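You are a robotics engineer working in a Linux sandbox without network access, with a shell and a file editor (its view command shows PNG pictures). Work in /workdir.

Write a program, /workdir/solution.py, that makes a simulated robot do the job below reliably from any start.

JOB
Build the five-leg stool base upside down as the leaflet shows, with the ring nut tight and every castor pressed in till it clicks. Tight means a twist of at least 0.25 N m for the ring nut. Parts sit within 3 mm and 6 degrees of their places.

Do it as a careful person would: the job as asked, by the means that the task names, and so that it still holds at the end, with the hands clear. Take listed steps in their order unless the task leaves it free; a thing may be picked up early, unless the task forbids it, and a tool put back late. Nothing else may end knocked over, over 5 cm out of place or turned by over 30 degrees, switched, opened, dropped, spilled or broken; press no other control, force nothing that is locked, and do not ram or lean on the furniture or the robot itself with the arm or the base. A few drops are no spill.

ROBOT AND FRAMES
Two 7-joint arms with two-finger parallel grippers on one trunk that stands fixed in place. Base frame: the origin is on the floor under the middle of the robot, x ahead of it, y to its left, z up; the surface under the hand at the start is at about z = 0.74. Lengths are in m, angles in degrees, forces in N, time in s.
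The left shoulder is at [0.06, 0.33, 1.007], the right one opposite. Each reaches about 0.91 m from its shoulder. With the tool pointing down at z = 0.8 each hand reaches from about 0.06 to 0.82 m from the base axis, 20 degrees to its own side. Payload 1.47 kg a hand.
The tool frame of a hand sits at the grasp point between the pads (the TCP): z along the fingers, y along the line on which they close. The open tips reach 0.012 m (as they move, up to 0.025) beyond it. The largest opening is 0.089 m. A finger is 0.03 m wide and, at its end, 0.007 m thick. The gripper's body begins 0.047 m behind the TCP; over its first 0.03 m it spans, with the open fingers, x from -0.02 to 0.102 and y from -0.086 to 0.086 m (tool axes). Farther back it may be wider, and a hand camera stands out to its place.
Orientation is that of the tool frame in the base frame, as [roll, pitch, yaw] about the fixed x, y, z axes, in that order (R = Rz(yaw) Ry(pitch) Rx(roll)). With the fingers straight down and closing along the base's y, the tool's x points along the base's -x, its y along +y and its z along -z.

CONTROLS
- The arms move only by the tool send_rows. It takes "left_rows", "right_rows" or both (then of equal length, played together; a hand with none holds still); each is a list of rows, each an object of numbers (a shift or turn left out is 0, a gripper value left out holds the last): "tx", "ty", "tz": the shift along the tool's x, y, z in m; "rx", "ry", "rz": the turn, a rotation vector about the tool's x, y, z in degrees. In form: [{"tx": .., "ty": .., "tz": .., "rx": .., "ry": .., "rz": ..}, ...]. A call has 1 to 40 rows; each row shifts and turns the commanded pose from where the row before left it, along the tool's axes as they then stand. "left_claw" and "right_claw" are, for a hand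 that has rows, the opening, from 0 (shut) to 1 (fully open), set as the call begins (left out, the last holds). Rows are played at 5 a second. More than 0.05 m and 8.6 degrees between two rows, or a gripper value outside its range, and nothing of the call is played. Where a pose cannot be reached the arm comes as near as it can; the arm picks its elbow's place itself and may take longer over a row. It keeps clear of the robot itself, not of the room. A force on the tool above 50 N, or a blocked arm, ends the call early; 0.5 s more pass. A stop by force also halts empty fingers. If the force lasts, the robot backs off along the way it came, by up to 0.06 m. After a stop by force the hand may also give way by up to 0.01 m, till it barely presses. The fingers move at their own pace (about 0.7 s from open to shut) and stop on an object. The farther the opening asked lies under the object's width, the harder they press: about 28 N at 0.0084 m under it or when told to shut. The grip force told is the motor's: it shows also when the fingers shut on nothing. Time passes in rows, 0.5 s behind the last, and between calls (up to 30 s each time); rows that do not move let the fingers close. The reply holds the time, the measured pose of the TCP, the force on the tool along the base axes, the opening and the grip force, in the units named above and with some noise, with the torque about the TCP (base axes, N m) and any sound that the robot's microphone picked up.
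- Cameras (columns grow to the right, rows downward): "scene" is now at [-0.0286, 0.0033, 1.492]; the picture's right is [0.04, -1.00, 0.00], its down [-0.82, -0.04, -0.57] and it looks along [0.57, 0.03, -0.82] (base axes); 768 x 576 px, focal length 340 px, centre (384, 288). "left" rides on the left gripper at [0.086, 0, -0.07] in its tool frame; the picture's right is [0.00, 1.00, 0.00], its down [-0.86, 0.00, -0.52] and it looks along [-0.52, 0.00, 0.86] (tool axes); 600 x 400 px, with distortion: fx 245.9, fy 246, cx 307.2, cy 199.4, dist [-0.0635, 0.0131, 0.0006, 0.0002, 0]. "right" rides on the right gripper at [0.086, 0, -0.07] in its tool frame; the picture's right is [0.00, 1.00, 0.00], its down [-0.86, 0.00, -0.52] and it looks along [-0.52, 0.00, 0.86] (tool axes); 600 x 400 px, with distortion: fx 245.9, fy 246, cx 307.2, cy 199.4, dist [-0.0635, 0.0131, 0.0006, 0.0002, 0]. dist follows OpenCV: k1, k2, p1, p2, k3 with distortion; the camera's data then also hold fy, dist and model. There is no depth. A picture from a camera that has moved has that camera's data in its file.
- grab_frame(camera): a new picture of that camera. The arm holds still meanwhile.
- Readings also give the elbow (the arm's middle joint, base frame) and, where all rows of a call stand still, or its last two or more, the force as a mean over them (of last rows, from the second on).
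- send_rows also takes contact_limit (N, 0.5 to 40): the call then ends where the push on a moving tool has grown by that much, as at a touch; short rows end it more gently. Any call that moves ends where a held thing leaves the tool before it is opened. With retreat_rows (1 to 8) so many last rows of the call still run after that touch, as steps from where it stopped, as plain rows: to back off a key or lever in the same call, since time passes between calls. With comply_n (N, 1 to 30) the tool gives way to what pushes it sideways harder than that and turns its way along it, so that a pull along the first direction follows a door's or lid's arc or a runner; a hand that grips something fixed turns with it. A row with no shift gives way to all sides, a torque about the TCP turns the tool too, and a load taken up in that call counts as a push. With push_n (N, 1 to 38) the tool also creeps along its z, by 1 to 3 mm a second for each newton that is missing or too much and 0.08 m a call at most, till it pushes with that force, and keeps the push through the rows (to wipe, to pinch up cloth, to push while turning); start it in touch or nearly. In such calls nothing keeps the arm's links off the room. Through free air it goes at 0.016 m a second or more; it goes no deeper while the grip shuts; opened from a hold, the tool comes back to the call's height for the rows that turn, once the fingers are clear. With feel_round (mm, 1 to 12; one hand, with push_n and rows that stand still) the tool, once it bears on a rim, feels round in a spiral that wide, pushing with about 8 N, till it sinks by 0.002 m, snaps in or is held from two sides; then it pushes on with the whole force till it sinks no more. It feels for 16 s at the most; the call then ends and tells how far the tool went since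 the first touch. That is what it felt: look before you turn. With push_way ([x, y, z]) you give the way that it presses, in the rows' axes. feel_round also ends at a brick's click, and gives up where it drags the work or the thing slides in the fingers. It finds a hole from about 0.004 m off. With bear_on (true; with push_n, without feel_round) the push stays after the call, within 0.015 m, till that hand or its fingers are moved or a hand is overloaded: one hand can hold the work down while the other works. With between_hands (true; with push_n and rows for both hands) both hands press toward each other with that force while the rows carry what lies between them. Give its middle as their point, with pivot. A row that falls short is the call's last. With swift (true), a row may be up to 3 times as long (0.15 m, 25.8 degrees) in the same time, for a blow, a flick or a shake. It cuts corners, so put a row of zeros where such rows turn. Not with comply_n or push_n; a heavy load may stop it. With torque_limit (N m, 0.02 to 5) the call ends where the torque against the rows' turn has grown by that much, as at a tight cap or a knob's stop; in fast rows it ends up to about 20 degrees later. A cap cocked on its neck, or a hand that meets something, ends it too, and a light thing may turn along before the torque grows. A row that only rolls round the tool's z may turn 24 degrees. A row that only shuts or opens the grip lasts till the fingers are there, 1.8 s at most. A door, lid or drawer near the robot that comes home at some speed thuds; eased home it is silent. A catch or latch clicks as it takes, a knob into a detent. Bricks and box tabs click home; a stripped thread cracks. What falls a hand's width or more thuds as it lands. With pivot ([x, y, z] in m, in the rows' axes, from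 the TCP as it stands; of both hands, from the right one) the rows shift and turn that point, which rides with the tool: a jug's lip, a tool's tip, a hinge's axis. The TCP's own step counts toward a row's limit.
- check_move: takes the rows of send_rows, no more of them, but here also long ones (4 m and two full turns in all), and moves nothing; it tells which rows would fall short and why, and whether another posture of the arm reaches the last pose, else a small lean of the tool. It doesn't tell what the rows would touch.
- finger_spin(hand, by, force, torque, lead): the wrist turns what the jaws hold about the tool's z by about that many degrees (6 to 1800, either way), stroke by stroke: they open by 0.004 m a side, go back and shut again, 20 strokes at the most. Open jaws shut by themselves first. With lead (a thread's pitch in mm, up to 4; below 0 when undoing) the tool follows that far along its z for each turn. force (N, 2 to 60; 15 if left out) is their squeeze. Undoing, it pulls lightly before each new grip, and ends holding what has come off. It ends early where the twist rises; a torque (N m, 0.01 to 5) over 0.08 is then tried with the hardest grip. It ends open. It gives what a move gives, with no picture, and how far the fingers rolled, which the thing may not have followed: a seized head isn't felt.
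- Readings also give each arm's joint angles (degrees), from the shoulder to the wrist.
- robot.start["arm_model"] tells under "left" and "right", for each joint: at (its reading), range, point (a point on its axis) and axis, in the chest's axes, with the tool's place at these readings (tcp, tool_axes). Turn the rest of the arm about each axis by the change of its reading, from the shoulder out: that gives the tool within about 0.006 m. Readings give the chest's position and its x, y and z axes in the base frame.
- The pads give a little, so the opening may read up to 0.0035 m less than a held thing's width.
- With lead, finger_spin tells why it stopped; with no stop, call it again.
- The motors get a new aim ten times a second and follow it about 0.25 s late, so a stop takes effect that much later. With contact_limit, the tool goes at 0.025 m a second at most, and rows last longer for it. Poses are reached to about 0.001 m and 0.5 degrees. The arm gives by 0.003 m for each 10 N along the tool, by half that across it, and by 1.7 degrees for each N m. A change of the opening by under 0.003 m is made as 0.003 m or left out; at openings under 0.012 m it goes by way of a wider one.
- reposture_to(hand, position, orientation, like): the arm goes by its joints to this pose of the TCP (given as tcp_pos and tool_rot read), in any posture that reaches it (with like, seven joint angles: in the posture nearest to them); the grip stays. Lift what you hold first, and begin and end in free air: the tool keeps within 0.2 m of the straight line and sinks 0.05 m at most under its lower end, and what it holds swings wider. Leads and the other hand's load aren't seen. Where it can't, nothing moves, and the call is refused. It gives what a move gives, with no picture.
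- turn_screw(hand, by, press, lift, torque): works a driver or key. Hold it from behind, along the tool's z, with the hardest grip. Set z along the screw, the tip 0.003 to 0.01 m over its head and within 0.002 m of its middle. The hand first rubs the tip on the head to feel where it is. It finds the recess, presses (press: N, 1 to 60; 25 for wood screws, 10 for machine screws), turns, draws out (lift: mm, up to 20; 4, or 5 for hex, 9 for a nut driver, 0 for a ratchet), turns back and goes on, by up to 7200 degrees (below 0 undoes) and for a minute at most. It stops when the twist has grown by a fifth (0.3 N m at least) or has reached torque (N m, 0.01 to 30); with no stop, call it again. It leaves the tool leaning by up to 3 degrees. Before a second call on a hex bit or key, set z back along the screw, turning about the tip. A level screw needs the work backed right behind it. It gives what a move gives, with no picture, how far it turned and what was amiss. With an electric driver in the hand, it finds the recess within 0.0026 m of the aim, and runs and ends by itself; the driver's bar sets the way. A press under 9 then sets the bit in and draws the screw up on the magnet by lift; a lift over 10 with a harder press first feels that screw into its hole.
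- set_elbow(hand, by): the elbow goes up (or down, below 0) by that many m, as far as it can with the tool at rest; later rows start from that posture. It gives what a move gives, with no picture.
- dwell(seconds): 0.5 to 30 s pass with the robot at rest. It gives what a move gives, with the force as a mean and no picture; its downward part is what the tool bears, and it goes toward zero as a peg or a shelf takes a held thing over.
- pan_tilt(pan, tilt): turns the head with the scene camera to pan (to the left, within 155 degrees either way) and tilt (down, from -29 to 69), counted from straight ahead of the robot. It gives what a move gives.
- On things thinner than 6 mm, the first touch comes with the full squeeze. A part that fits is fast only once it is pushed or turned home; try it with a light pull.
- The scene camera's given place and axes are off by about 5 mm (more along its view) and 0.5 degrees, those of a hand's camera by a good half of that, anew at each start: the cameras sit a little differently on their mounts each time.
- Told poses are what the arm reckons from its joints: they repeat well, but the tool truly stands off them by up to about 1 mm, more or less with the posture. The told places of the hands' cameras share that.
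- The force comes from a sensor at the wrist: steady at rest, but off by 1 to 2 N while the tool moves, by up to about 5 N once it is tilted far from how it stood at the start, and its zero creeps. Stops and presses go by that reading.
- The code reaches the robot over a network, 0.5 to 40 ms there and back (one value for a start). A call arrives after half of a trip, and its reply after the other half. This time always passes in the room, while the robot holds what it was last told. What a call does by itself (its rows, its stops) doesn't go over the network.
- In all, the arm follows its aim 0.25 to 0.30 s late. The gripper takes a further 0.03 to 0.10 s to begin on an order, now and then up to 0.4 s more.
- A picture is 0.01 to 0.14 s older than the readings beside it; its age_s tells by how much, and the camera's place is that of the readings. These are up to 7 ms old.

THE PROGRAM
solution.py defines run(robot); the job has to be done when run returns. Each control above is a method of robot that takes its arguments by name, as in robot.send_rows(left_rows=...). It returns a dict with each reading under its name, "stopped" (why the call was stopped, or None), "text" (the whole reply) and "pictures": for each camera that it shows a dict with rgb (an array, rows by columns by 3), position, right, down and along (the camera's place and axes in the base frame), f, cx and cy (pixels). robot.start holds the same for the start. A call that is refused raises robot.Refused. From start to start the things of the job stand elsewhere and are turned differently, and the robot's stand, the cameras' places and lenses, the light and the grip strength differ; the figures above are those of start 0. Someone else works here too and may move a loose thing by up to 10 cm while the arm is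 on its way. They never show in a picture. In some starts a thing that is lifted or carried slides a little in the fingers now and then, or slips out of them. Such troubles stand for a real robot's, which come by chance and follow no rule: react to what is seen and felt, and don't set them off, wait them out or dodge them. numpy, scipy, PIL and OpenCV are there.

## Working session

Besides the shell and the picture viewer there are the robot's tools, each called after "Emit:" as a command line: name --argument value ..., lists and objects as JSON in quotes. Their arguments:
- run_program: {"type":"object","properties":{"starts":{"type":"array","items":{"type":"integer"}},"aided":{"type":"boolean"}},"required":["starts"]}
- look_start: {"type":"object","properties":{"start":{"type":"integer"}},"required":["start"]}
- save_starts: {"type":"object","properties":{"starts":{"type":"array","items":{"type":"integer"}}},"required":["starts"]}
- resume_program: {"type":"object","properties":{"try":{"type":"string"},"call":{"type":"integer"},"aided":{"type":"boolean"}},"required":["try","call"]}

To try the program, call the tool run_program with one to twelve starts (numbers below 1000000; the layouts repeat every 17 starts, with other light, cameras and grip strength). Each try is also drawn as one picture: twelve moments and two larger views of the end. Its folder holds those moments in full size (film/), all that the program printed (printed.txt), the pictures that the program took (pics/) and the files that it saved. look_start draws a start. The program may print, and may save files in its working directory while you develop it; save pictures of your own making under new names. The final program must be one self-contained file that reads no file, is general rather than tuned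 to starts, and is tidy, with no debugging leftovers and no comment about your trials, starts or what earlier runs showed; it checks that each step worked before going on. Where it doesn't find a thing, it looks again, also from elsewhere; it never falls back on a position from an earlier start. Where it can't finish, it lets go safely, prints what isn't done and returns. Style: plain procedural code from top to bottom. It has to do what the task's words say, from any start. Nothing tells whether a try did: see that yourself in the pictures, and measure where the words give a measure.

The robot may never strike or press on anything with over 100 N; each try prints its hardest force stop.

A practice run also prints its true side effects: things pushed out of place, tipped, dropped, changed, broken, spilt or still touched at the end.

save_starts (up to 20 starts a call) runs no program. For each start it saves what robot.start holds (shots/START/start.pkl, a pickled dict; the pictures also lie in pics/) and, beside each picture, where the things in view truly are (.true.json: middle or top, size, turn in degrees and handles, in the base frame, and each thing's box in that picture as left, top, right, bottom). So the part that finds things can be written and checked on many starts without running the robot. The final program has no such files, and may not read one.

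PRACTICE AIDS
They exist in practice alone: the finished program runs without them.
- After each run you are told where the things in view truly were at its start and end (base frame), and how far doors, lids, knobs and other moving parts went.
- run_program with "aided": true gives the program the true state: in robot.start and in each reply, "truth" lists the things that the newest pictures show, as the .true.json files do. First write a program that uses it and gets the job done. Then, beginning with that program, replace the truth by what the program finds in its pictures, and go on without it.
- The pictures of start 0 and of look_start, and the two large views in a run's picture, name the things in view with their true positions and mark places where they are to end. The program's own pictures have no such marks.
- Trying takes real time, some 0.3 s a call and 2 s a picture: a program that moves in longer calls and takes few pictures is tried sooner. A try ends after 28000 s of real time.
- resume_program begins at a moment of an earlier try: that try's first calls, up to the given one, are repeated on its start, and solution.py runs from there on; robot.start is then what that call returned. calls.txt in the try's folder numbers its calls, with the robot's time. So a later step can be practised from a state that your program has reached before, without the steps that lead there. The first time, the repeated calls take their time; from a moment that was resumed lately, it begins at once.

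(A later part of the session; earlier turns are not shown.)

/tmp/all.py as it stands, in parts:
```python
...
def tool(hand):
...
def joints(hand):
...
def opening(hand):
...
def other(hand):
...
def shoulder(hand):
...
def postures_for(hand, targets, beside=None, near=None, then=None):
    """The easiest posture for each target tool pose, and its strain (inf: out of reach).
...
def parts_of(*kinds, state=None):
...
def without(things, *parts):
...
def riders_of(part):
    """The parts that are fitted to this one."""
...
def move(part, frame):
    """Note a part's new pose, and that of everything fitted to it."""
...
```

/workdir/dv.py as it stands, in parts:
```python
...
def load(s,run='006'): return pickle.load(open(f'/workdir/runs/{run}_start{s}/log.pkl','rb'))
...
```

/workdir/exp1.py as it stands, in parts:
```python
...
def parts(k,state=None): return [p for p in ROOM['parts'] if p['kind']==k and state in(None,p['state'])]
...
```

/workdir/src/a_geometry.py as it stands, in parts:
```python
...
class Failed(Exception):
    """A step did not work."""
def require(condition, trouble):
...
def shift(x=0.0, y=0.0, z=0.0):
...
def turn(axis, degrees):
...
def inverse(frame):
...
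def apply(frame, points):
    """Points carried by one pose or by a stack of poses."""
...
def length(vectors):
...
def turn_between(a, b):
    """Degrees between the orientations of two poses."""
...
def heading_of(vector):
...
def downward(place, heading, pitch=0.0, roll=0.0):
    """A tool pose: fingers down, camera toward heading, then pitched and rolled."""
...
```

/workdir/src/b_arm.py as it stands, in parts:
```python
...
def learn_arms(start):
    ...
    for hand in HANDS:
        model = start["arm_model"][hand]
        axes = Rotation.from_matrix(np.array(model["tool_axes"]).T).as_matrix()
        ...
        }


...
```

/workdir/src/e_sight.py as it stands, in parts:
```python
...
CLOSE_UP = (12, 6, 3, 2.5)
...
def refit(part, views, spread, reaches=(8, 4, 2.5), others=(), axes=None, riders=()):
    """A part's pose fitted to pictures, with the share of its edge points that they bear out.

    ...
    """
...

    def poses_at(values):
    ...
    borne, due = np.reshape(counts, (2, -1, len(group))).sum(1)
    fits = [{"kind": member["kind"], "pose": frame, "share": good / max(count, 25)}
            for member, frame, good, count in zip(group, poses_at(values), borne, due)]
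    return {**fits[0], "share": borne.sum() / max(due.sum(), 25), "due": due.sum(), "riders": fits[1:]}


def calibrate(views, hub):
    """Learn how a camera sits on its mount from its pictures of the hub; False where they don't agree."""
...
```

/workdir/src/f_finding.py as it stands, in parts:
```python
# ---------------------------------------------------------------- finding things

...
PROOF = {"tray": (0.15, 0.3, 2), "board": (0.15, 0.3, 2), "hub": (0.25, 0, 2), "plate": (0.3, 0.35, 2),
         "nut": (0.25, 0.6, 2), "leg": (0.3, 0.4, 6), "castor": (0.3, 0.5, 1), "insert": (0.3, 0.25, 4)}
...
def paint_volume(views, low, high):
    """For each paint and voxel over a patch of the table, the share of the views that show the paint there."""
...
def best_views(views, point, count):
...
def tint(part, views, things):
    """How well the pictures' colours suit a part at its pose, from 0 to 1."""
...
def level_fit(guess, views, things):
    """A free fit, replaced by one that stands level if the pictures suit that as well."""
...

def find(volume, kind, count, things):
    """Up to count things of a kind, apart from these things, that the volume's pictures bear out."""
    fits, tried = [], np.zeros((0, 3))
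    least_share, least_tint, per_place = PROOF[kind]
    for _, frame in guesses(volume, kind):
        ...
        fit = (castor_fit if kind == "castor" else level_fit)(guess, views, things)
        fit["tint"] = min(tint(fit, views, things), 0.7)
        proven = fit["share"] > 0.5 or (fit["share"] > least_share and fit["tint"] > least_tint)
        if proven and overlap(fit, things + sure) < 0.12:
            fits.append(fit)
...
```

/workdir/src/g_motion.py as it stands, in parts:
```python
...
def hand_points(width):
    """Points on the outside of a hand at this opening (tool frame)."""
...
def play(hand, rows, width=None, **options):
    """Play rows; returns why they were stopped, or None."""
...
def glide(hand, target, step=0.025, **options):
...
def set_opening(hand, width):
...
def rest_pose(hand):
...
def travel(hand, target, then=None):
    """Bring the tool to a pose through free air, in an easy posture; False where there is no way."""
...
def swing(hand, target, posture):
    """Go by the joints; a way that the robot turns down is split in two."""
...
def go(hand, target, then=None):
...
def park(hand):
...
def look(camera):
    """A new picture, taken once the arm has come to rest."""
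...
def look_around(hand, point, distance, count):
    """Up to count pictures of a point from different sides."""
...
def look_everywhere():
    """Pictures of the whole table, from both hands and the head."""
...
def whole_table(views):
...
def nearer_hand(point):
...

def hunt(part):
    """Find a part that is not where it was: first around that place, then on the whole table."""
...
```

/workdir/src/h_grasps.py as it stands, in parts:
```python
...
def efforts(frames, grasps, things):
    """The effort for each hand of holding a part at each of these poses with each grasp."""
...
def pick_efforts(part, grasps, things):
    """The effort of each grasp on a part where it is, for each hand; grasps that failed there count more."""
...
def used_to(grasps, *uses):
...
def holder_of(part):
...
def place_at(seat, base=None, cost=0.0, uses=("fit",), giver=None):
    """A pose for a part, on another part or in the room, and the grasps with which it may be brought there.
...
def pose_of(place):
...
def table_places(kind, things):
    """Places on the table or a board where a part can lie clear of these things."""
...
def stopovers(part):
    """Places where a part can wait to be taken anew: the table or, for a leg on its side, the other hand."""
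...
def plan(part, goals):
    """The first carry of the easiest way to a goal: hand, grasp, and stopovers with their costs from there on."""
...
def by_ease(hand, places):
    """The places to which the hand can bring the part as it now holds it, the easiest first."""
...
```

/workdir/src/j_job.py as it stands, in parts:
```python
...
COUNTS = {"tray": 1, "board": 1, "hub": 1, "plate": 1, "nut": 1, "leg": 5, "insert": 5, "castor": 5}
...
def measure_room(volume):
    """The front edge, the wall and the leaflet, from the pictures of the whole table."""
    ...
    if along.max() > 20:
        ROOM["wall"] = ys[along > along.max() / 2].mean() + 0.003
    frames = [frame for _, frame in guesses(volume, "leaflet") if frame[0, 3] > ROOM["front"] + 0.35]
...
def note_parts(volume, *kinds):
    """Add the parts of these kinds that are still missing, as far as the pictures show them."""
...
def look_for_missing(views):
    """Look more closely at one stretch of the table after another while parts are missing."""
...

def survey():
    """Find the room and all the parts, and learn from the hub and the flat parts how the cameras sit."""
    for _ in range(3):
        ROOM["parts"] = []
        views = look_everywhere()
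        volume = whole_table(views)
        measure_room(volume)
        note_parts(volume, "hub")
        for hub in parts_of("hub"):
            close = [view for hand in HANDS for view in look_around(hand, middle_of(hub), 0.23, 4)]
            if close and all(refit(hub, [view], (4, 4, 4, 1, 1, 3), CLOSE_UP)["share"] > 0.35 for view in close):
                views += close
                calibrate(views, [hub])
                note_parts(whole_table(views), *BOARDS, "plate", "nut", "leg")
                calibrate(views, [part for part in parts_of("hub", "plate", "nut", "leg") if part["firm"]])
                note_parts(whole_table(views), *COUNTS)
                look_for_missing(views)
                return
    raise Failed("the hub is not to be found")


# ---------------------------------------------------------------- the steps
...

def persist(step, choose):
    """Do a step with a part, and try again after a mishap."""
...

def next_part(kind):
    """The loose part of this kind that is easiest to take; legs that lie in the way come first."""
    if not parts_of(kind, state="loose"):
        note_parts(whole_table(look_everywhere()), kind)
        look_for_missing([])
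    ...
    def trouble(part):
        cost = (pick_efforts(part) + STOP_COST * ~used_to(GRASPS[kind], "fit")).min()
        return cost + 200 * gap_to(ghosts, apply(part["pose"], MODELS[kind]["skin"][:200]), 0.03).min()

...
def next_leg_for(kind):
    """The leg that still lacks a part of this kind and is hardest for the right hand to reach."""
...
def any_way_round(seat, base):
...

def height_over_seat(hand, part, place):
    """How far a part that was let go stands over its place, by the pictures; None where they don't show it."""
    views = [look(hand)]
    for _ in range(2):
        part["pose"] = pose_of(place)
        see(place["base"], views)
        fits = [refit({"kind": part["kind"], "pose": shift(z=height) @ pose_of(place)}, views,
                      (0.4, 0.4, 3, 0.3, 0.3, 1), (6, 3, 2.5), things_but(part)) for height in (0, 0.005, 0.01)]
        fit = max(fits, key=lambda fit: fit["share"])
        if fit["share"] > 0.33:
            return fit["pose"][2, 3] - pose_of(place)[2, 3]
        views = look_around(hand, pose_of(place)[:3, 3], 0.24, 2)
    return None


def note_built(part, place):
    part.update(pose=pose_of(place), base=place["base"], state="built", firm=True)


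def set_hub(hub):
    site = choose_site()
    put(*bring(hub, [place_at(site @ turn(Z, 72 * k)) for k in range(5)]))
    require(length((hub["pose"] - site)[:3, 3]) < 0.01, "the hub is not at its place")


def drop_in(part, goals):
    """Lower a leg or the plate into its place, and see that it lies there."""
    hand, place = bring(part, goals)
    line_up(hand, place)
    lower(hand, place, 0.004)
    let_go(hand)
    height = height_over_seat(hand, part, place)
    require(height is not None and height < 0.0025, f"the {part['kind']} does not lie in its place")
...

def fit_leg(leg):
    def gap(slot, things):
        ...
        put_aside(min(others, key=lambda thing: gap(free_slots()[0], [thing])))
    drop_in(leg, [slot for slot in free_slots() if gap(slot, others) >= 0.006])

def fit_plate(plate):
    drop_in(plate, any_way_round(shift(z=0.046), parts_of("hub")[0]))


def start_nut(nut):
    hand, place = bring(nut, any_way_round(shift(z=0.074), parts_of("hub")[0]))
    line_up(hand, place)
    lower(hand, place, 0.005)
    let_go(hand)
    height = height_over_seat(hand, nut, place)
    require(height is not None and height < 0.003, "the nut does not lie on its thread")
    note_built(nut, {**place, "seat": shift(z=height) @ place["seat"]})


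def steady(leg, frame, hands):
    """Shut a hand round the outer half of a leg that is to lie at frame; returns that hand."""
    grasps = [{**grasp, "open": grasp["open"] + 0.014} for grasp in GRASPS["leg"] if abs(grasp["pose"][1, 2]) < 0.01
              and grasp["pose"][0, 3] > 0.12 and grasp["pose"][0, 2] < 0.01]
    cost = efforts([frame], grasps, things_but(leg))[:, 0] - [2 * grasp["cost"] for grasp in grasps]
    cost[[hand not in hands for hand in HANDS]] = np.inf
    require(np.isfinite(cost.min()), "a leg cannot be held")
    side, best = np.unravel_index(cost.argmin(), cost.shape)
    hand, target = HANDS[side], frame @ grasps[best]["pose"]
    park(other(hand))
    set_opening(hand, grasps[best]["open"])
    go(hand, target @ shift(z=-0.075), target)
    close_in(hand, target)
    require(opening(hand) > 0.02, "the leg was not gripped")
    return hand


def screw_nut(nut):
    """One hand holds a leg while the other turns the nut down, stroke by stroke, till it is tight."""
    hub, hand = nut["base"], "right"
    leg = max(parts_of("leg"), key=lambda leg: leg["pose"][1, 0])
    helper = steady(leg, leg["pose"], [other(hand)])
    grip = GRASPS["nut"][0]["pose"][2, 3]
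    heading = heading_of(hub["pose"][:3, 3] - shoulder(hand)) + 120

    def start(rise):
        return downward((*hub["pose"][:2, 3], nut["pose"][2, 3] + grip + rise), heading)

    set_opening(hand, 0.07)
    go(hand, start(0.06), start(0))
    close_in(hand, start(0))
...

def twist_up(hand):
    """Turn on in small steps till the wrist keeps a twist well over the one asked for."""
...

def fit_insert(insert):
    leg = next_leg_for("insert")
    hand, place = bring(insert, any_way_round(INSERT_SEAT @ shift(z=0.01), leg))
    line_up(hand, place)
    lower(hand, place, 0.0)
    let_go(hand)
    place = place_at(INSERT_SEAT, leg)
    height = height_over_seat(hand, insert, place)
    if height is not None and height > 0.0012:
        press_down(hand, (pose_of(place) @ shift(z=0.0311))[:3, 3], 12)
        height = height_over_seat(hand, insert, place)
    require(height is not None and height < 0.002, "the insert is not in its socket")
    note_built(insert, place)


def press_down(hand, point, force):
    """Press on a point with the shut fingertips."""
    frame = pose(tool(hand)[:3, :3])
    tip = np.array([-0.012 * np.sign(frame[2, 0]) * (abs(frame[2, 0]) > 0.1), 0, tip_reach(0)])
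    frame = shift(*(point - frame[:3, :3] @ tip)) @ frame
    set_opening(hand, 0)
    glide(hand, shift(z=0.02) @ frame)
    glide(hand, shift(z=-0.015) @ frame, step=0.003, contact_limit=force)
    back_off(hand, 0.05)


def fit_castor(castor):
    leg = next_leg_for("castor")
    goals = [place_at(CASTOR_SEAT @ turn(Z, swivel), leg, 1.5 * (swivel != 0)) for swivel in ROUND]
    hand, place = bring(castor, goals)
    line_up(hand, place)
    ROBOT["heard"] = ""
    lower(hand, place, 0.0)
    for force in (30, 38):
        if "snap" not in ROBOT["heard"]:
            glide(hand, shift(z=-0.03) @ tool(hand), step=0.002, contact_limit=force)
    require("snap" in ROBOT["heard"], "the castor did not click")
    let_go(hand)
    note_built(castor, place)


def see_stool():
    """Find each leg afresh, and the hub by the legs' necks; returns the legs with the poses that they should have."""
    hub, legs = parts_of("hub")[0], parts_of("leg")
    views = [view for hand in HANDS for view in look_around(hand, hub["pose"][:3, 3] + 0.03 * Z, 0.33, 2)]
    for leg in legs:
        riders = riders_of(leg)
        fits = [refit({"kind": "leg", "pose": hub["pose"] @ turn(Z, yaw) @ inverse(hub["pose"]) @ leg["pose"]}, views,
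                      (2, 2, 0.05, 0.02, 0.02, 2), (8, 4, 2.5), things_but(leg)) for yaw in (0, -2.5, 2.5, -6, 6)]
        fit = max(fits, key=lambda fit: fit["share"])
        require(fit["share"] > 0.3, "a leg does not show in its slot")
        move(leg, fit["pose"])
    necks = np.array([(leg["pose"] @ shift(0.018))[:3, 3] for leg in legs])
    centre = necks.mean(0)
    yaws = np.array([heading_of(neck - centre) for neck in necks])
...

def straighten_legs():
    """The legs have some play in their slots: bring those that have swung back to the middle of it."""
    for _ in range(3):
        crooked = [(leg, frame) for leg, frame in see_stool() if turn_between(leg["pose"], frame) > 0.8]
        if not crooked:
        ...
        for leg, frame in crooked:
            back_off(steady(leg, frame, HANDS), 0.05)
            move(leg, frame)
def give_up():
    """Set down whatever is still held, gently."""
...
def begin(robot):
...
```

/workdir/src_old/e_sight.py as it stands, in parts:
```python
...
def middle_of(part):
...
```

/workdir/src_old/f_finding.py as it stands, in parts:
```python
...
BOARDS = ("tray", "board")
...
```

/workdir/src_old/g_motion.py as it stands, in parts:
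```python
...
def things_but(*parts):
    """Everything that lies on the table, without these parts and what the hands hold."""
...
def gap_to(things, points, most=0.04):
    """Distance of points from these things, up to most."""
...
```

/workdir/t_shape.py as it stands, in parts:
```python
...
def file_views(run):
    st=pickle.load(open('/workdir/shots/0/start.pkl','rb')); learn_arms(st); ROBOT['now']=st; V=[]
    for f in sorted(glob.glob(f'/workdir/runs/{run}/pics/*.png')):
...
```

```bash
cd /workdir; python - <<'EOF'
import pickle
st=pickle.load(open('shots/0/start.pkl','rb')); print(st['arm_model']['right']['range'])
p='src/e_sight.py'; s=open(p).read()
s=s.replace('''    fits = [{"kind": member["kind"], "pose": frame, "share": good / max(count, 25)}
            for member, frame, good, count in zip(group, poses_at(values), borne, due)]
    return {**fits[0], "share": borne.sum() / max(due.sum(), 25), "due": due.sum(), "riders": fits[1:]}
''','''    fits = [{"kind": member["kind"], "pose": frame, "share": good / max(count, 50)}
            for member, frame, good, count in zip(group, poses_at(values), borne, due)]
    return {**fits[0], "riders": fits[1:]}
''')
open(p,'w').write(s)

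p='src/f_finding.py'; s=open(p).read()
s=s.replace('''def find(volume, kind, count, things):''','''def proven(fit, views, things):
    """Whether the pictures' edges and colours bear a fit out; its tint is noted."""
    least_share, least_tint, _ = PROOF[fit["kind"]]
    fit["tint"] = min(tint(fit, views, things), 0.7)
    return fit["share"] > 0.5 or (fit["share"] > least_share and fit["tint"] > least_tint)


def find(volume, kind, count, things):''').replace('''        fit["tint"] = min(tint(fit, views, things), 0.7)
        proven = fit["share"] > 0.5 or (fit["share"] > least_share and fit["tint"] > least_tint)
        if proven and overlap''','''        if proven(fit, views, things) and overlap''').replace("    least_share, least_tint, per_place = PROOF[kind]","    least_share, _, per_place = PROOF[kind]")
open(p,'w').write(s)

p='src/g_motion.py'; s=open(p).read()
s=s[:s.index('def hunt(part):')]+'''def note_found(part, fit):
    move(part, fit["pose"])
    part["firm"] = fit.get("firm", False)


def hunt(part):
    """Find a part that may not be where it was: at that place, around it, then on the whole table."""
    point, things = np.append(middle_of(part)[:2], ROOM["table"] + 0.03), things_but(part)
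    for hand in HANDS:
        if hand not in ROBOT["held"] and opening(hand) < 0.06:
            set_opening(hand, FULL_OPENING)
    views = look_around(nearer_hand(point), point, 0.3, 3)
    fit = level_fit(part, views, things) if views[1:] else None
    found = [fit] if fit and fit["share"] > 0.45 and proven(fit, views, things) else []
    if views and not found:
        found = find(paint_volume(views, point[:2] - 0.2, point[:2] + 0.2), part["kind"], 1, things)
    found = found or find(whole_table(views + look_everywhere()), part["kind"], 1, things)
    require(found, f"a {part['kind']} is not to be found")
    note_found(part, found[0])


def look_again():
    """Look at the whole table anew, and find the loose parts that are no longer where they were."""
    volume = whole_table(look_everywhere())
    for part in parts_of("leg", "plate", "nut", "insert", "castor", state="loose"):
        views = best_views(volume["views"], middle_of(part), 5)
        if views and refit(part, views, (2, 2, 2, 3, 3, 3), others=things_but(part))["share"] < 0.28:
            for fit in find(volume, part["kind"], 1, things_but(part)):
                note_found(part, fit)
'''
open(p,'w').write(s)
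EOF
cat > src/i_handling.py <<'EOF'
# ---------------------------------------------------------------- taking and placing parts

# How high over its place a part is held while it is lined up.
LOOK_FROM = {"hub": 0.03, "leg": 0.043, "plate": 0.036, "nut": 0.014, "insert": 0.023, "castor": 0.06}
PLAY = (0.3, 0.3, 0.2, 0.1, 0.1, 1.5)


def fit_together(part, views, *extra):
    """A part fitted to fresh pictures together with what is fitted to it, and with extra riders."""
    riders = [(rider, PLAY) for rider in riders_of(part) if all(rider is not more for more, _ in extra)] + list(extra)
    spread = (3, 3, 0.05, 0.02, 0.02, 1 if part["state"] == "built" else 3) if part["firm"] else (3, 3, 2, 4, 4, 4)
    others = without(ROOM["parts"], part, *(rider for rider, _ in riders))
    return refit(part, views, spread, CLOSE_UP, others, riders=riders)


def see(part, views):
    """Put a part's pose right from fresh pictures; False where they don't show it."""
    fit = fit_together(part, views) if views else {"share": 0}
    if fit["share"] > 0.33:
        move(part, fit["pose"])
    return fit["share"] > 0.33


def see_held(hand, view):
    """Find how a part sits in the fingers; if it has slid, look for it farther from where it was gripped."""
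    part, frame = ROBOT["held"][hand], tool(hand)
    loosely = part["grasp"]["use"] == "fetch"

    def fitted(slide):
        guess = {"kind": part["kind"], "pose": frame @ slide @ part["gripped"]}
        return refit(guess, [view], (2, 2, 2, 6, 6, 6) if loosely else (1.2, 1, 1.5, 1, 2, 1), CLOSE_UP, axes=frame[:3, :3])

    fit = fitted(np.eye(4))
    if fit["share"] < 0.42:
        slides = [shift(x, 0, z) for x in (-0.004, 0, 0.004) for z in (-0.004, 0, 0.004, 0.008)]
        if loosely:
            slides = [turn(X, roll) @ turn(Z, yaw) for roll in (-20, 0, 20) for yaw in (-20, 0, 20)]
        slid = max((fitted(slide @ turn(Y, pitch)) for slide in slides for pitch in range(-30, 31, 10)),
                   key=lambda trial: trial["share"])
        if slid["share"] > fit["share"] + 0.06:
            fit, part["gripped"] = slid, inverse(frame) @ slid["pose"]
    if fit["share"] > 0.2:
        part["in_hand"] = inverse(frame) @ fit["pose"]
    part["pose"] = frame @ part["in_hand"]
    return fit["share"] > 0.2


def approach(hand, target, width):
    """Bring the open hand to a short way before a grasp; False where there is no way."""
    if other(hand) not in ROBOT["held"]:
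        park(other(hand))
    set_opening(hand, width)
    return travel(hand, target @ shift(z=-0.075), target)


def close_in(hand, target):
    """The last part of the way to a grasp, ready to stop at a touch; then the fingers shut."""
    glide(hand, target @ shift(z=-0.045))
    glide(hand, target, contact_limit=5)
    require(length(tool(hand)[:3, 3] - target[:3, 3]) < 0.004, f"the {hand} hand met something")
    set_opening(hand, 0)


def back_off(hand, width):
    set_opening(hand, width)
    glide(hand, tool(hand) @ shift(z=-0.065))


def grip(hand, part, grasp):
    """Shut a hand on a part; False where the arm has no way to it."""
    part["shunned"].append((hand, part["pose"] @ grasp["pose"]))
    if not approach(hand, part["pose"] @ grasp["pose"], grasp["open"]):
        return False
    require(see(part, [look(hand)]), f"the {part['kind']} is not where it was")
    close_in(hand, part["pose"] @ grasp["pose"])
    least = 0.6 * grasp["width"] if grasp["use"] == "fetch" else grasp["width"] - 0.005
    require(least < opening(hand) < grasp["open"] - 0.005, f"the {part['kind']} was not gripped well")
    in_hand = inverse(tool(hand)) @ part["pose"]
    miss = (in_hand - inverse(grasp["pose"]))[:3, 3]
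    if opening(hand) < grasp["width"] + 0.003:
        in_hand = shift(miss[0], 0, miss[2]) @ inverse(grasp["pose"])
    part.update(grasp=grasp, gripped=in_hand, in_hand=in_hand, shunned=[], firm=False)
    ROBOT["held"][hand] = part
    return True


def pick(hand, part, grasp):
    """Take a part from where it lies or from the other hand; False where the arm has no way to it."""
    giver = holder_of(part)
    if not grip(hand, part, grasp):
        return False
    if giver:
        del ROBOT["held"][giver]
        back_off(giver, 0.06)
        park(giver)
    else:
        axis = part["pose"][:3, 2] if part["pose"][2, 2] > 0.85 and part["kind"] == "castor" else Z
        glide(hand, shift(*0.03 * axis) @ tool(hand), step=0.008)
        glide(hand, shift(z=0.04) @ tool(hand))
    require(opening(hand) > 0.005, f"the {part['kind']} slipped out")
    return True


def tool_over(hand, place, height):
    return shift(z=height) @ pose_of(place) @ inverse(ROBOT["held"][hand]["in_hand"])


def offset_from(hand, place):
    """Where the held part stands from its place."""
    return (tool(hand) @ ROBOT["held"][hand]["in_hand"] - pose_of(place))[:3, 3]


def hover(hand, place):
    """Carry the held part to a little over its place; False where there is no way."""
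    height = max(0.055, 0.025 + LOOK_FROM[ROBOT["held"][hand]["kind"]] * bool(place["base"]))
    return travel(hand, tool_over(hand, place, 0 if place["giver"] else height), tool_over(hand, place, 0))


def carry(hand, places):
    """Carry the held part to the easiest of these places that there is a way to."""
    return next((place for place in by_ease(hand, places)[:12] if hover(hand, place)), None)


def line_up(hand, place):
    """Put the held part in line over its seat, by what the hand's camera shows of both."""
    part, base, height = ROBOT["held"][hand], place["base"], LOOK_FROM[ROBOT["held"][hand]["kind"]]
    for attempt in range(4):
        view = look(hand)
        require(see_held(hand, view), f"the {part['kind']} does not show in the {hand} hand")
        if not see(base, [view]) and attempt == 0:
            require(see(base, look_around(hand, pose_of(place)[:3, 3], 0.26, 2)), f"the {base['kind']} has moved")
            require(hover(hand, place), f"there is no free way for the {hand} arm")
        offset = offset_from(hand, place)
        if length(offset[:2]) < 0.0005 and offset[2] < height + 0.003:
            return
        glide(hand, tool_over(hand, place, height))


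def lower(hand, place, beyond):
    """Lower the part till it touches or is beyond its seat by so much; where it catches early, feel for the hole."""
    part = ROBOT["held"][hand]
    if part["kind"] == "castor":
        glide(hand, tool_over(hand, place, 0.03))
    glide(hand, tool_over(hand, place, -beyond), step=0.004, contact_limit=5, comply_n=2)
    for _ in range(2):
        if offset_from(hand, place)[2] > 0.005:
            play(hand, [{}] * 5, push_n=8, feel_round=4, push_way=(-tool(hand)[2, :3]).tolist())
        if offset_from(hand, place)[2] > 0.003:
            glide(hand, shift(z=-offset_from(hand, place)[2] - beyond) @ tool(hand), 0.004, contact_limit=7, comply_n=2)
    require(offset_from(hand, place)[2] < 0.005, f"the {part['kind']} did not go in")


def let_go(hand):
    part = ROBOT["held"].pop(hand)
    part["pose"] = tool(hand) @ part["in_hand"]
    back_off(hand, part["grasp"]["open"] + 0.002)


def put(hand, place):
    """Set the part that hovers over a place down there; one that is held out for the other hand stays."""
    part = ROBOT["held"][hand]
    see_held(hand, look(hand))
    if place["giver"]:
        return
    glide(hand, tool_over(hand, place, 0.025))
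    glide(hand, tool_over(hand, place, -0.012), step=0.003, contact_limit=3)
    let_go(hand)
    part.update(pose=pose_of(place), firm=part["kind"] != "castor" and pose_of(place)[2, 2] > 0.9)
    if not (part["firm"] and see(part, [look(hand)])):
        hunt(part)


def bring(part, goals):
    """Get a part over one of the goals, by stopovers if need be: the hand that holds it, and the goal."""
    for _ in range(10):
        chosen = plan(part, goals)
        if not chosen:
            make_room(part, goals)
            continue
        hand, grasp, stops = chosen
        if pick(hand, part, grasp):
            place = carry(hand, goals + stops) or carry(hand, stopovers(part))
            require(place, f"there is no place for the {part['kind']}")
            if any(place is goal for goal in goals):
                return hand, place
            put(hand, place)
    raise Failed(f"the {part['kind']} cannot be brought to its place")


def ease_of(part):
    """The least effort of taking a part, with a stopover counted in where the grasp cannot fit it."""
    grasps = GRASPS[part["kind"]]
    return (pick_efforts(part, grasps, things_but(part)) + STOP_COST * ~used_to(grasps, "fit")).min()


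def make_room(part, goals):
    """Move aside the loose part that is most in the way."""
    skin = MODELS[part["kind"]]["skin"][:200]
    points = np.vstack([apply(part["pose"], skin), apply(pose_of(goals[0]), skin)])
    loose = without(parts_of("leg", "plate", "nut", "insert", "castor", state="loose"), part)
    gaps = [gap_to([thing], points, 0.1).min() + np.isinf(ease_of(thing)) for thing in loose]
    require(min(gaps, default=1) < 0.08, f"the {part['kind']} is out of reach")
    put_aside(loose[int(np.argmin(gaps))])


def put_aside(part):
    """Lay a part down away from where it is and from where the legs are to go."""
    ghosts = [{"kind": "leg", "pose": parts_of("hub")[0]["pose"] @ seat} for seat in LEG_SEATS]
    places = table_places(part["kind"], things_but() + ghosts)
    require(places and plan(part, places), f"the {part['kind']} is in the way")
    put(*bring(part, places))


def find_stool():
    """See that the hub stands where it was; if not, find it anew, by its legs once it has some."""
    hub = parts_of("hub")[0]
    before, legs = hub["pose"], parts_of("leg", state="built")
    if not legs:
        return hunt(hub)
    for leg in legs:
        move(leg, before @ leg["seat"])
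    views = look_around(nearer_hand(before[:3, 3]), before[:3, 3], 0.3, 3)
    if see(hub, views):
        return
    views += look_everywhere()
    for leg in find(whole_table(views), "leg", 5, parts_of(*BOARDS)):
        move(hub, min((leg["pose"] @ inverse(seat) for seat in LEG_SEATS), key=lambda frame: turn_between(frame, before)))
        if see(hub, best_views(views, hub["pose"][:3, 3], 3)):
            return
    move(hub, before)
    raise Failed("the stool is not to be found")


def recover(part, thoroughly):
    """After a mishap: draw the hands back, set down what they hold, and find the stool and the part again."""
    lost = [part]
    for hand, held in list(ROBOT["held"].items()):
        held["pose"] = tool(hand) @ held["in_hand"]
        if opening(hand) < 0.005 or glide(hand, shift(z=0.05) @ tool(hand), step=0.005, contact_limit=15):
            del ROBOT["held"][hand]
            lost = without(lost, held) + [held]
    for hand in HANDS:
        if hand not in ROBOT["held"] and tool(hand)[2, 3] < ROOM["table"] + 0.2:
            back_off(hand, max(opening(hand) + 0.012, 0.04))
    if part["kind"] != "hub":
        find_stool()
    for hand, held in list(ROBOT["held"].items()):
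        place = carry(hand, table_places(held["kind"], things_but()))
        require(place, f"there is no place for the {held['kind']}")
        put(hand, place)
        lost = without(lost, held)
    for thing in lost:
        if thing["state"] == "loose":
            hunt(thing)
    if thoroughly:
        look_again()
EOF
python - <<'EOF'
p='/workdir/src/j_job.py'; s=open(p).read()
def sub(a,b,new):
    global s
    i=s.index(a); j=s.index(b,i) if b else len(s); s=s[:i]+new+s[j:]
s=s.replace('ROOM["wall"] = ys[along > along.max() / 2].mean() + 0.003','ROOM["wall"] = ys[along > along.max() / 2].mean() + 0.006')
sub('def survey():','# ------','''def survey():
    """Find the room and the hub, learn from the hub how the cameras sit, then find the other parts."""
    for _ in range(4):
        ROOM["parts"] = []
        views = look_everywhere()
        volume = whole_table(views)
        measure_room(volume)
        note_parts(volume, "hub")
        for hub in parts_of("hub"):
            close = [look_around(hand, middle_of(hub), 0.23, 4) for hand in HANDS]
            if all(pictures and calibrate(pictures, hub) for pictures in close):
                note_found(hub, level_fit(hub, close[0] + close[1], []))
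                calibrate(views[-1:], hub)
                views += close[0] + close[1]
                note_parts(whole_table(views), *COUNTS)
                look_for_missing(views)
                return
    raise Failed("the hub is not to be found")


''')
sub('def persist(','def next_part','''def persist(step, part):
    """Do a step with a part, and try again after a mishap."""
    for attempt in range(7):
        try:
            if attempt:
                recover(part, attempt in (2, 5))
            return step(part)
        except Failed as trouble:
            print(f"Trouble: {trouble}.")
    raise Failed(f"the {part['kind']} could not be fitted")


''')
s=s.replace('''        cost = (pick_efforts(part) + STOP_COST * ~used_to(GRASPS[kind], "fit")).min()
        return cost + 200 *''','''        return min(ease_of(part), 20) + 200 *''')
sub('def height_over_seat(','def set_hub','''def height_over_seat(hand, part, place):
    """How far a part that was let go stands over its seat, by the pictures; inf where they don't show it."""
    views = [look(hand)]
    for _ in range(2):
        fits = []
        for height in (0, 0.005, 0.01):
            part["pose"] = shift(z=height) @ pose_of(place)
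            fits.append(fit_together(place["base"], views, (part, (0.3, 0.3, 3, 0.3, 0.3, 1.5)))["riders"][-1])
        fit = max(fits, key=lambda fit: fit["share"])
        if fit["share"] > 0.33:
            height = fit["pose"][2, 3] - pose_of(place)[2, 3]
            part["pose"] = shift(z=height) @ pose_of(place)
            return height
        views = look_around(hand, pose_of(place)[:3, 3], 0.24, 2) or views
    part["pose"] = pose_of(place)
    return np.inf


def seat_under(part, places, height):
    """The place, if any, at which the part already stands, up to height over it."""
    def holds(place):
        miss = (part["pose"] - pose_of(place))[:3, 3]
        return length(miss[:2]) < 0.005 and -0.015 < miss[2] < height and turn_between(part["pose"], pose_of(place)) < 10

    return next(filter(holds, places), None)


def note_built(part, place):
    part.update(pose=pose_of(place), base=place["base"], seat=place["seat"], state="built", firm=True)


''')
sub('def drop_in(','def fit_leg','''def drop_in(part, seats, allowed, beyond):
    """Lower a part till it is so far beyond one of its seats, let go, and see that it lies there."""
    place = seat_under(part, seats, allowed)
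    if not place:
        goals = [{**seat, "seat": seat["seat"] @ shift(z=max(0, -beyond))} for seat in seats]
        hand, goal = bring(part, goals)
        line_up(hand, goal)
        lower(hand, goal, max(0, beyond))
        let_go(hand)
        place = next(seat for seat, above in zip(seats, goals) if above is goal)
        require(height_over_seat(hand, part, place) < allowed, f"the {part['kind']} does not lie in its place")
    note_built(part, place)


''')
s=s.replace("if gap(slot, others) >= 0.006])","if gap(slot, others) >= 0.006], 0.0025, 0.004)").replace('''shift(z=0.046), parts_of("hub")[0]))''','''shift(z=0.046), parts_of("hub")[0]), 0.0025, 0.004)''')
sub('def start_nut(','def twist_up','''def start_nut(nut):
    drop_in(nut, any_way_round(shift(z=0.074), parts_of("hub")[0]), 0.003, 0.005)


def steady(frames, hands, room=0.0):
    """Shut a hand round the outer half of a leg, which draws it to its frame; returns that hand.

    The frames are those of the legs that may be taken; over the nut, room is left round the hub's axis.
    """
    grasps = [{**grasp, "open": grasp["open"] + 0.014} for grasp in GRASPS["leg"]
              if grasp["use"] == "carry" and grasp["pose"][0, 3] > 0.09]
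    cost = efforts(frames, grasps, without(things_but(), *parts_of("leg"))) - [1.5 * grasp["cost"] for grasp in grasps]
    cost[[hand not in hands for hand in HANDS]] = np.inf
    for k, grasp in enumerate(grasps):
        points = apply(LEG_SEATS[0] @ grasp["pose"], np.vstack([hand_points(0.03), [(-0.05, 0, -0.3), (0.05, 0, -0.3)]]))
        if length(points[points[:, 2] > 0.085, :2]).min() < room:
            cost[..., k] = np.inf
    for side, which, best in zip(*np.unravel_index(np.argsort(cost, None)[:6], cost.shape)):
        hand, target = HANDS[side], frames[which] @ grasps[best]["pose"]
        if np.isfinite(cost[side, which, best]) and approach(hand, target, grasps[best]["open"]):
            close_in(hand, target)
            require(opening(hand) > 0.02, "the leg was not gripped")
            return hand
    raise Failed("a leg cannot be held")


def screw_nut(nut):
    """One hand holds a leg at the end of its play while the other turns the nut down till it is tight."""
    hub, hand = nut["base"], "right"
    height = height_over_seat(hand, nut, place_at(shift(z=0.068), hub), False)
    require(height < 0.01, "the nut does not lie on its thread")
    helper = steady([leg["pose"] @ shift(0.015) @ turn(Z, 2.2) @ shift(-0.015) for leg in parts_of("leg")
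                     if leg["pose"][1, 0] > 0.2], [other(hand)], 0.125)
    depth = GRASPS["nut"][0]["pose"][2, 3]
    heading = heading_of(hub["pose"][:3, 3] - shoulder(hand)) + 120

    def start(rise):
        return downward((*hub["pose"][:2, 3], nut["pose"][2, 3] + depth + rise), heading)

    set_opening(hand, 0.07)
    go(hand, start(0.06), start(0))
    close_in(hand, start(0))
    for _ in range(16):
        require(abs(opening(hand) - 0.055) < 0.004, "the nut was not gripped")
        before = tool(hand)[2, 3]
        stopped = play(hand, [{"rz": 6}] * 40, push_n=2, torque_limit=0.2)
        nut["pose"] = shift(z=tool(hand)[2, 3] - before) @ nut["pose"]
        if stopped and twist_up(hand):
            break
        set_opening(hand, 0.07)
        require(swing(hand, start(0), postures_for(hand, start(0)[None], near=joints(hand))[0][0]), "the wrist is stuck")
        set_opening(hand, 0)
    else:
        raise Failed("the nut does not get tight")
    back_off(hand, 0.07)
    height = height_over_seat(hand, nut, place_at(shift(z=0.062), hub))
    park(hand)
    back_off(helper, 0.055)
    require(height < 0.002, "the nut is not down on the plate")


''')
sub('def fit_insert(','def see_stool','''def fit_insert(insert):
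    drop_in(insert, any_way_round(INSERT_SEAT, next_leg_for("insert")), 0.004, -0.01)


def swivel(castor, seat):
    """Grip a castor that stands in its socket, and turn it toward trailing outward; returns the hand."""
    grasps = [grasp for grasp in GRASPS["castor"] if grasp["use"] == "fit"]
    angle = heading_of((inverse(castor["pose"]) @ pose_of(seat))[:3, 0])
    shares = np.linspace(0, 1, int(abs(angle) / 12) + 2)
    frames = [shift(z=0.0015) @ pose_of(seat) @ turn(Z, (share - 1) * angle) for share in shares]
    cost = np.maximum.accumulate(efforts(frames, grasps, things_but(castor)), axis=1)
    cost += ((1 - shares) * 12 + STOP_COST * (shares < 1))[:, None]
    cost[:, 0] = np.inf
    side, last, best = np.unravel_index(cost.argmin(), cost.shape)
    hand = HANDS[side]
    castor.update(pose=frames[0], firm=True)
    require(np.isfinite(cost.min()) and grip(hand, castor, grasps[best]), "the castor cannot be turned")
    angle = shares[last] * heading_of((inverse(tool(hand) @ castor["in_hand"]) @ pose_of(seat))[:3, 0])
    count = int(abs(angle) / 6) + 1
    row = dict(zip(("rx", "ry", "rz"), (tool(hand)[2, :3] * angle / count).tolist()))
    play(hand, [row] * count + [{}], pivot=castor["in_hand"][:3, 3].tolist())
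    return hand


def fit_castor(castor):
    """Stand a castor in its socket, turn it to trail outward if it doesn't, and press it till it clicks."""
    seat = place_at(CASTOR_SEAT, next_leg_for("castor"))
    goals = [seat] + [place_at(CASTOR_SEAT @ turn(Z, angle), seat["base"], STOP_COST + abs(angle) / 90, ("fit", "carry"))
                      for angle in range(-180, 180, 15)]
    hand, place, ROBOT["heard"] = None, None, ""
    if not seat_under(castor, goals, 0.008):
        hand, place = bring(castor, goals)
        line_up(hand, place)
        lower(hand, place, 0.0)
    for _ in range(4):
        if place is not seat:
            if hand:
                let_go(hand)
            hand = swivel(castor, seat)
            place = seat if turn_between(tool(hand) @ castor["in_hand"], pose_of(seat)) < 4 else None
    for force in (30, 38):
        if "snap" not in ROBOT["heard"]:
            glide(hand, shift(z=-0.03) @ tool(hand), step=0.002, contact_limit=force)
    require("snap" in ROBOT["heard"], "the castor did not click")
    let_go(hand)
    note_built(castor, seat)


''')
s=s.replace('''        riders = riders_of(leg)
        fits = [refit({"kind": "leg", "pose": hub["pose"] @ turn(Z, yaw) @ inverse(hub["pose"]) @ leg["pose"]}, views,
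                      (2, 2, 0.05, 0.02, 0.02, 2), (8, 4, 2.5), things_but(leg)) for yaw in (0, -2.5, 2.5, -6, 6)]
''','''        fits, before = [], leg["pose"]
        for yaw in (0, -2.5, 2.5, -6, 6):
            move(leg, hub["pose"] @ turn(Z, yaw) @ inverse(hub["pose"]) @ before)
            fits.append(fit_together(leg, views))
''').replace('''        require(fit["share"] > 0.3, "a leg does not show in its slot")
        move(leg, fit["pose"])
''','''        move(leg, fit["pose"])
        require(fit["share"] > 0.25, "a leg does not show in its slot")
''').replace("back_off(steady(leg, frame, HANDS), 0.05)","back_off(steady([frame], HANDS), 0.05)").replace("def straighten_legs():","def straighten_legs(hub):").replace("in see_stool() if","in see_stool(hub) if").replace("def see_stool():","def see_stool(hub):").replace('''    hub, legs = parts_of("hub")[0], parts_of("leg")
    views = [view''','''    legs = parts_of("leg")
    views = [view''')
sub('STEPS = ',None,'''def steps():
    """The leaflet's steps, each with the kind of part that it is about."""
    return ([(set_hub, "hub")] + [(fit_leg, "leg")] * 5 + [(fit_plate, "plate"), (start_nut, "nut"), (screw_nut, "nut")]
            + [(straighten_legs, "hub")] + [(fit_insert, "insert")] * 5 + [(fit_castor, "castor")] * 5
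            + [(straighten_legs, "hub")])


def run(robot):
    try:
        begin(robot)
        survey()
        for step, kind in steps():
            persist(step, next_part(kind))
        print("The stool base is built.")
    except Failed as trouble:
        print(f"Not done: {trouble}.")
        give_up()
    for hand in HANDS:
        travel(hand, rest_pose(hand))
''')
s=s.replace('''    if not parts_of(kind, state="loose"):
        note_parts(''','''    if len(parts_of(kind)) == COUNTS[kind] == 1:
        return parts_of(kind)[0]
    if not parts_of(kind, state="loose"):
        note_parts(''')
open(p,'w').write(s)
EOF
```

```text
[[-175.0, 175.0], [-116.0, 118.0], [-175.0, 175.0], [-3.0, 181.0], [-175.0, 175.0], [-95.0, 178.0], [-175.0, 175.0]]
```

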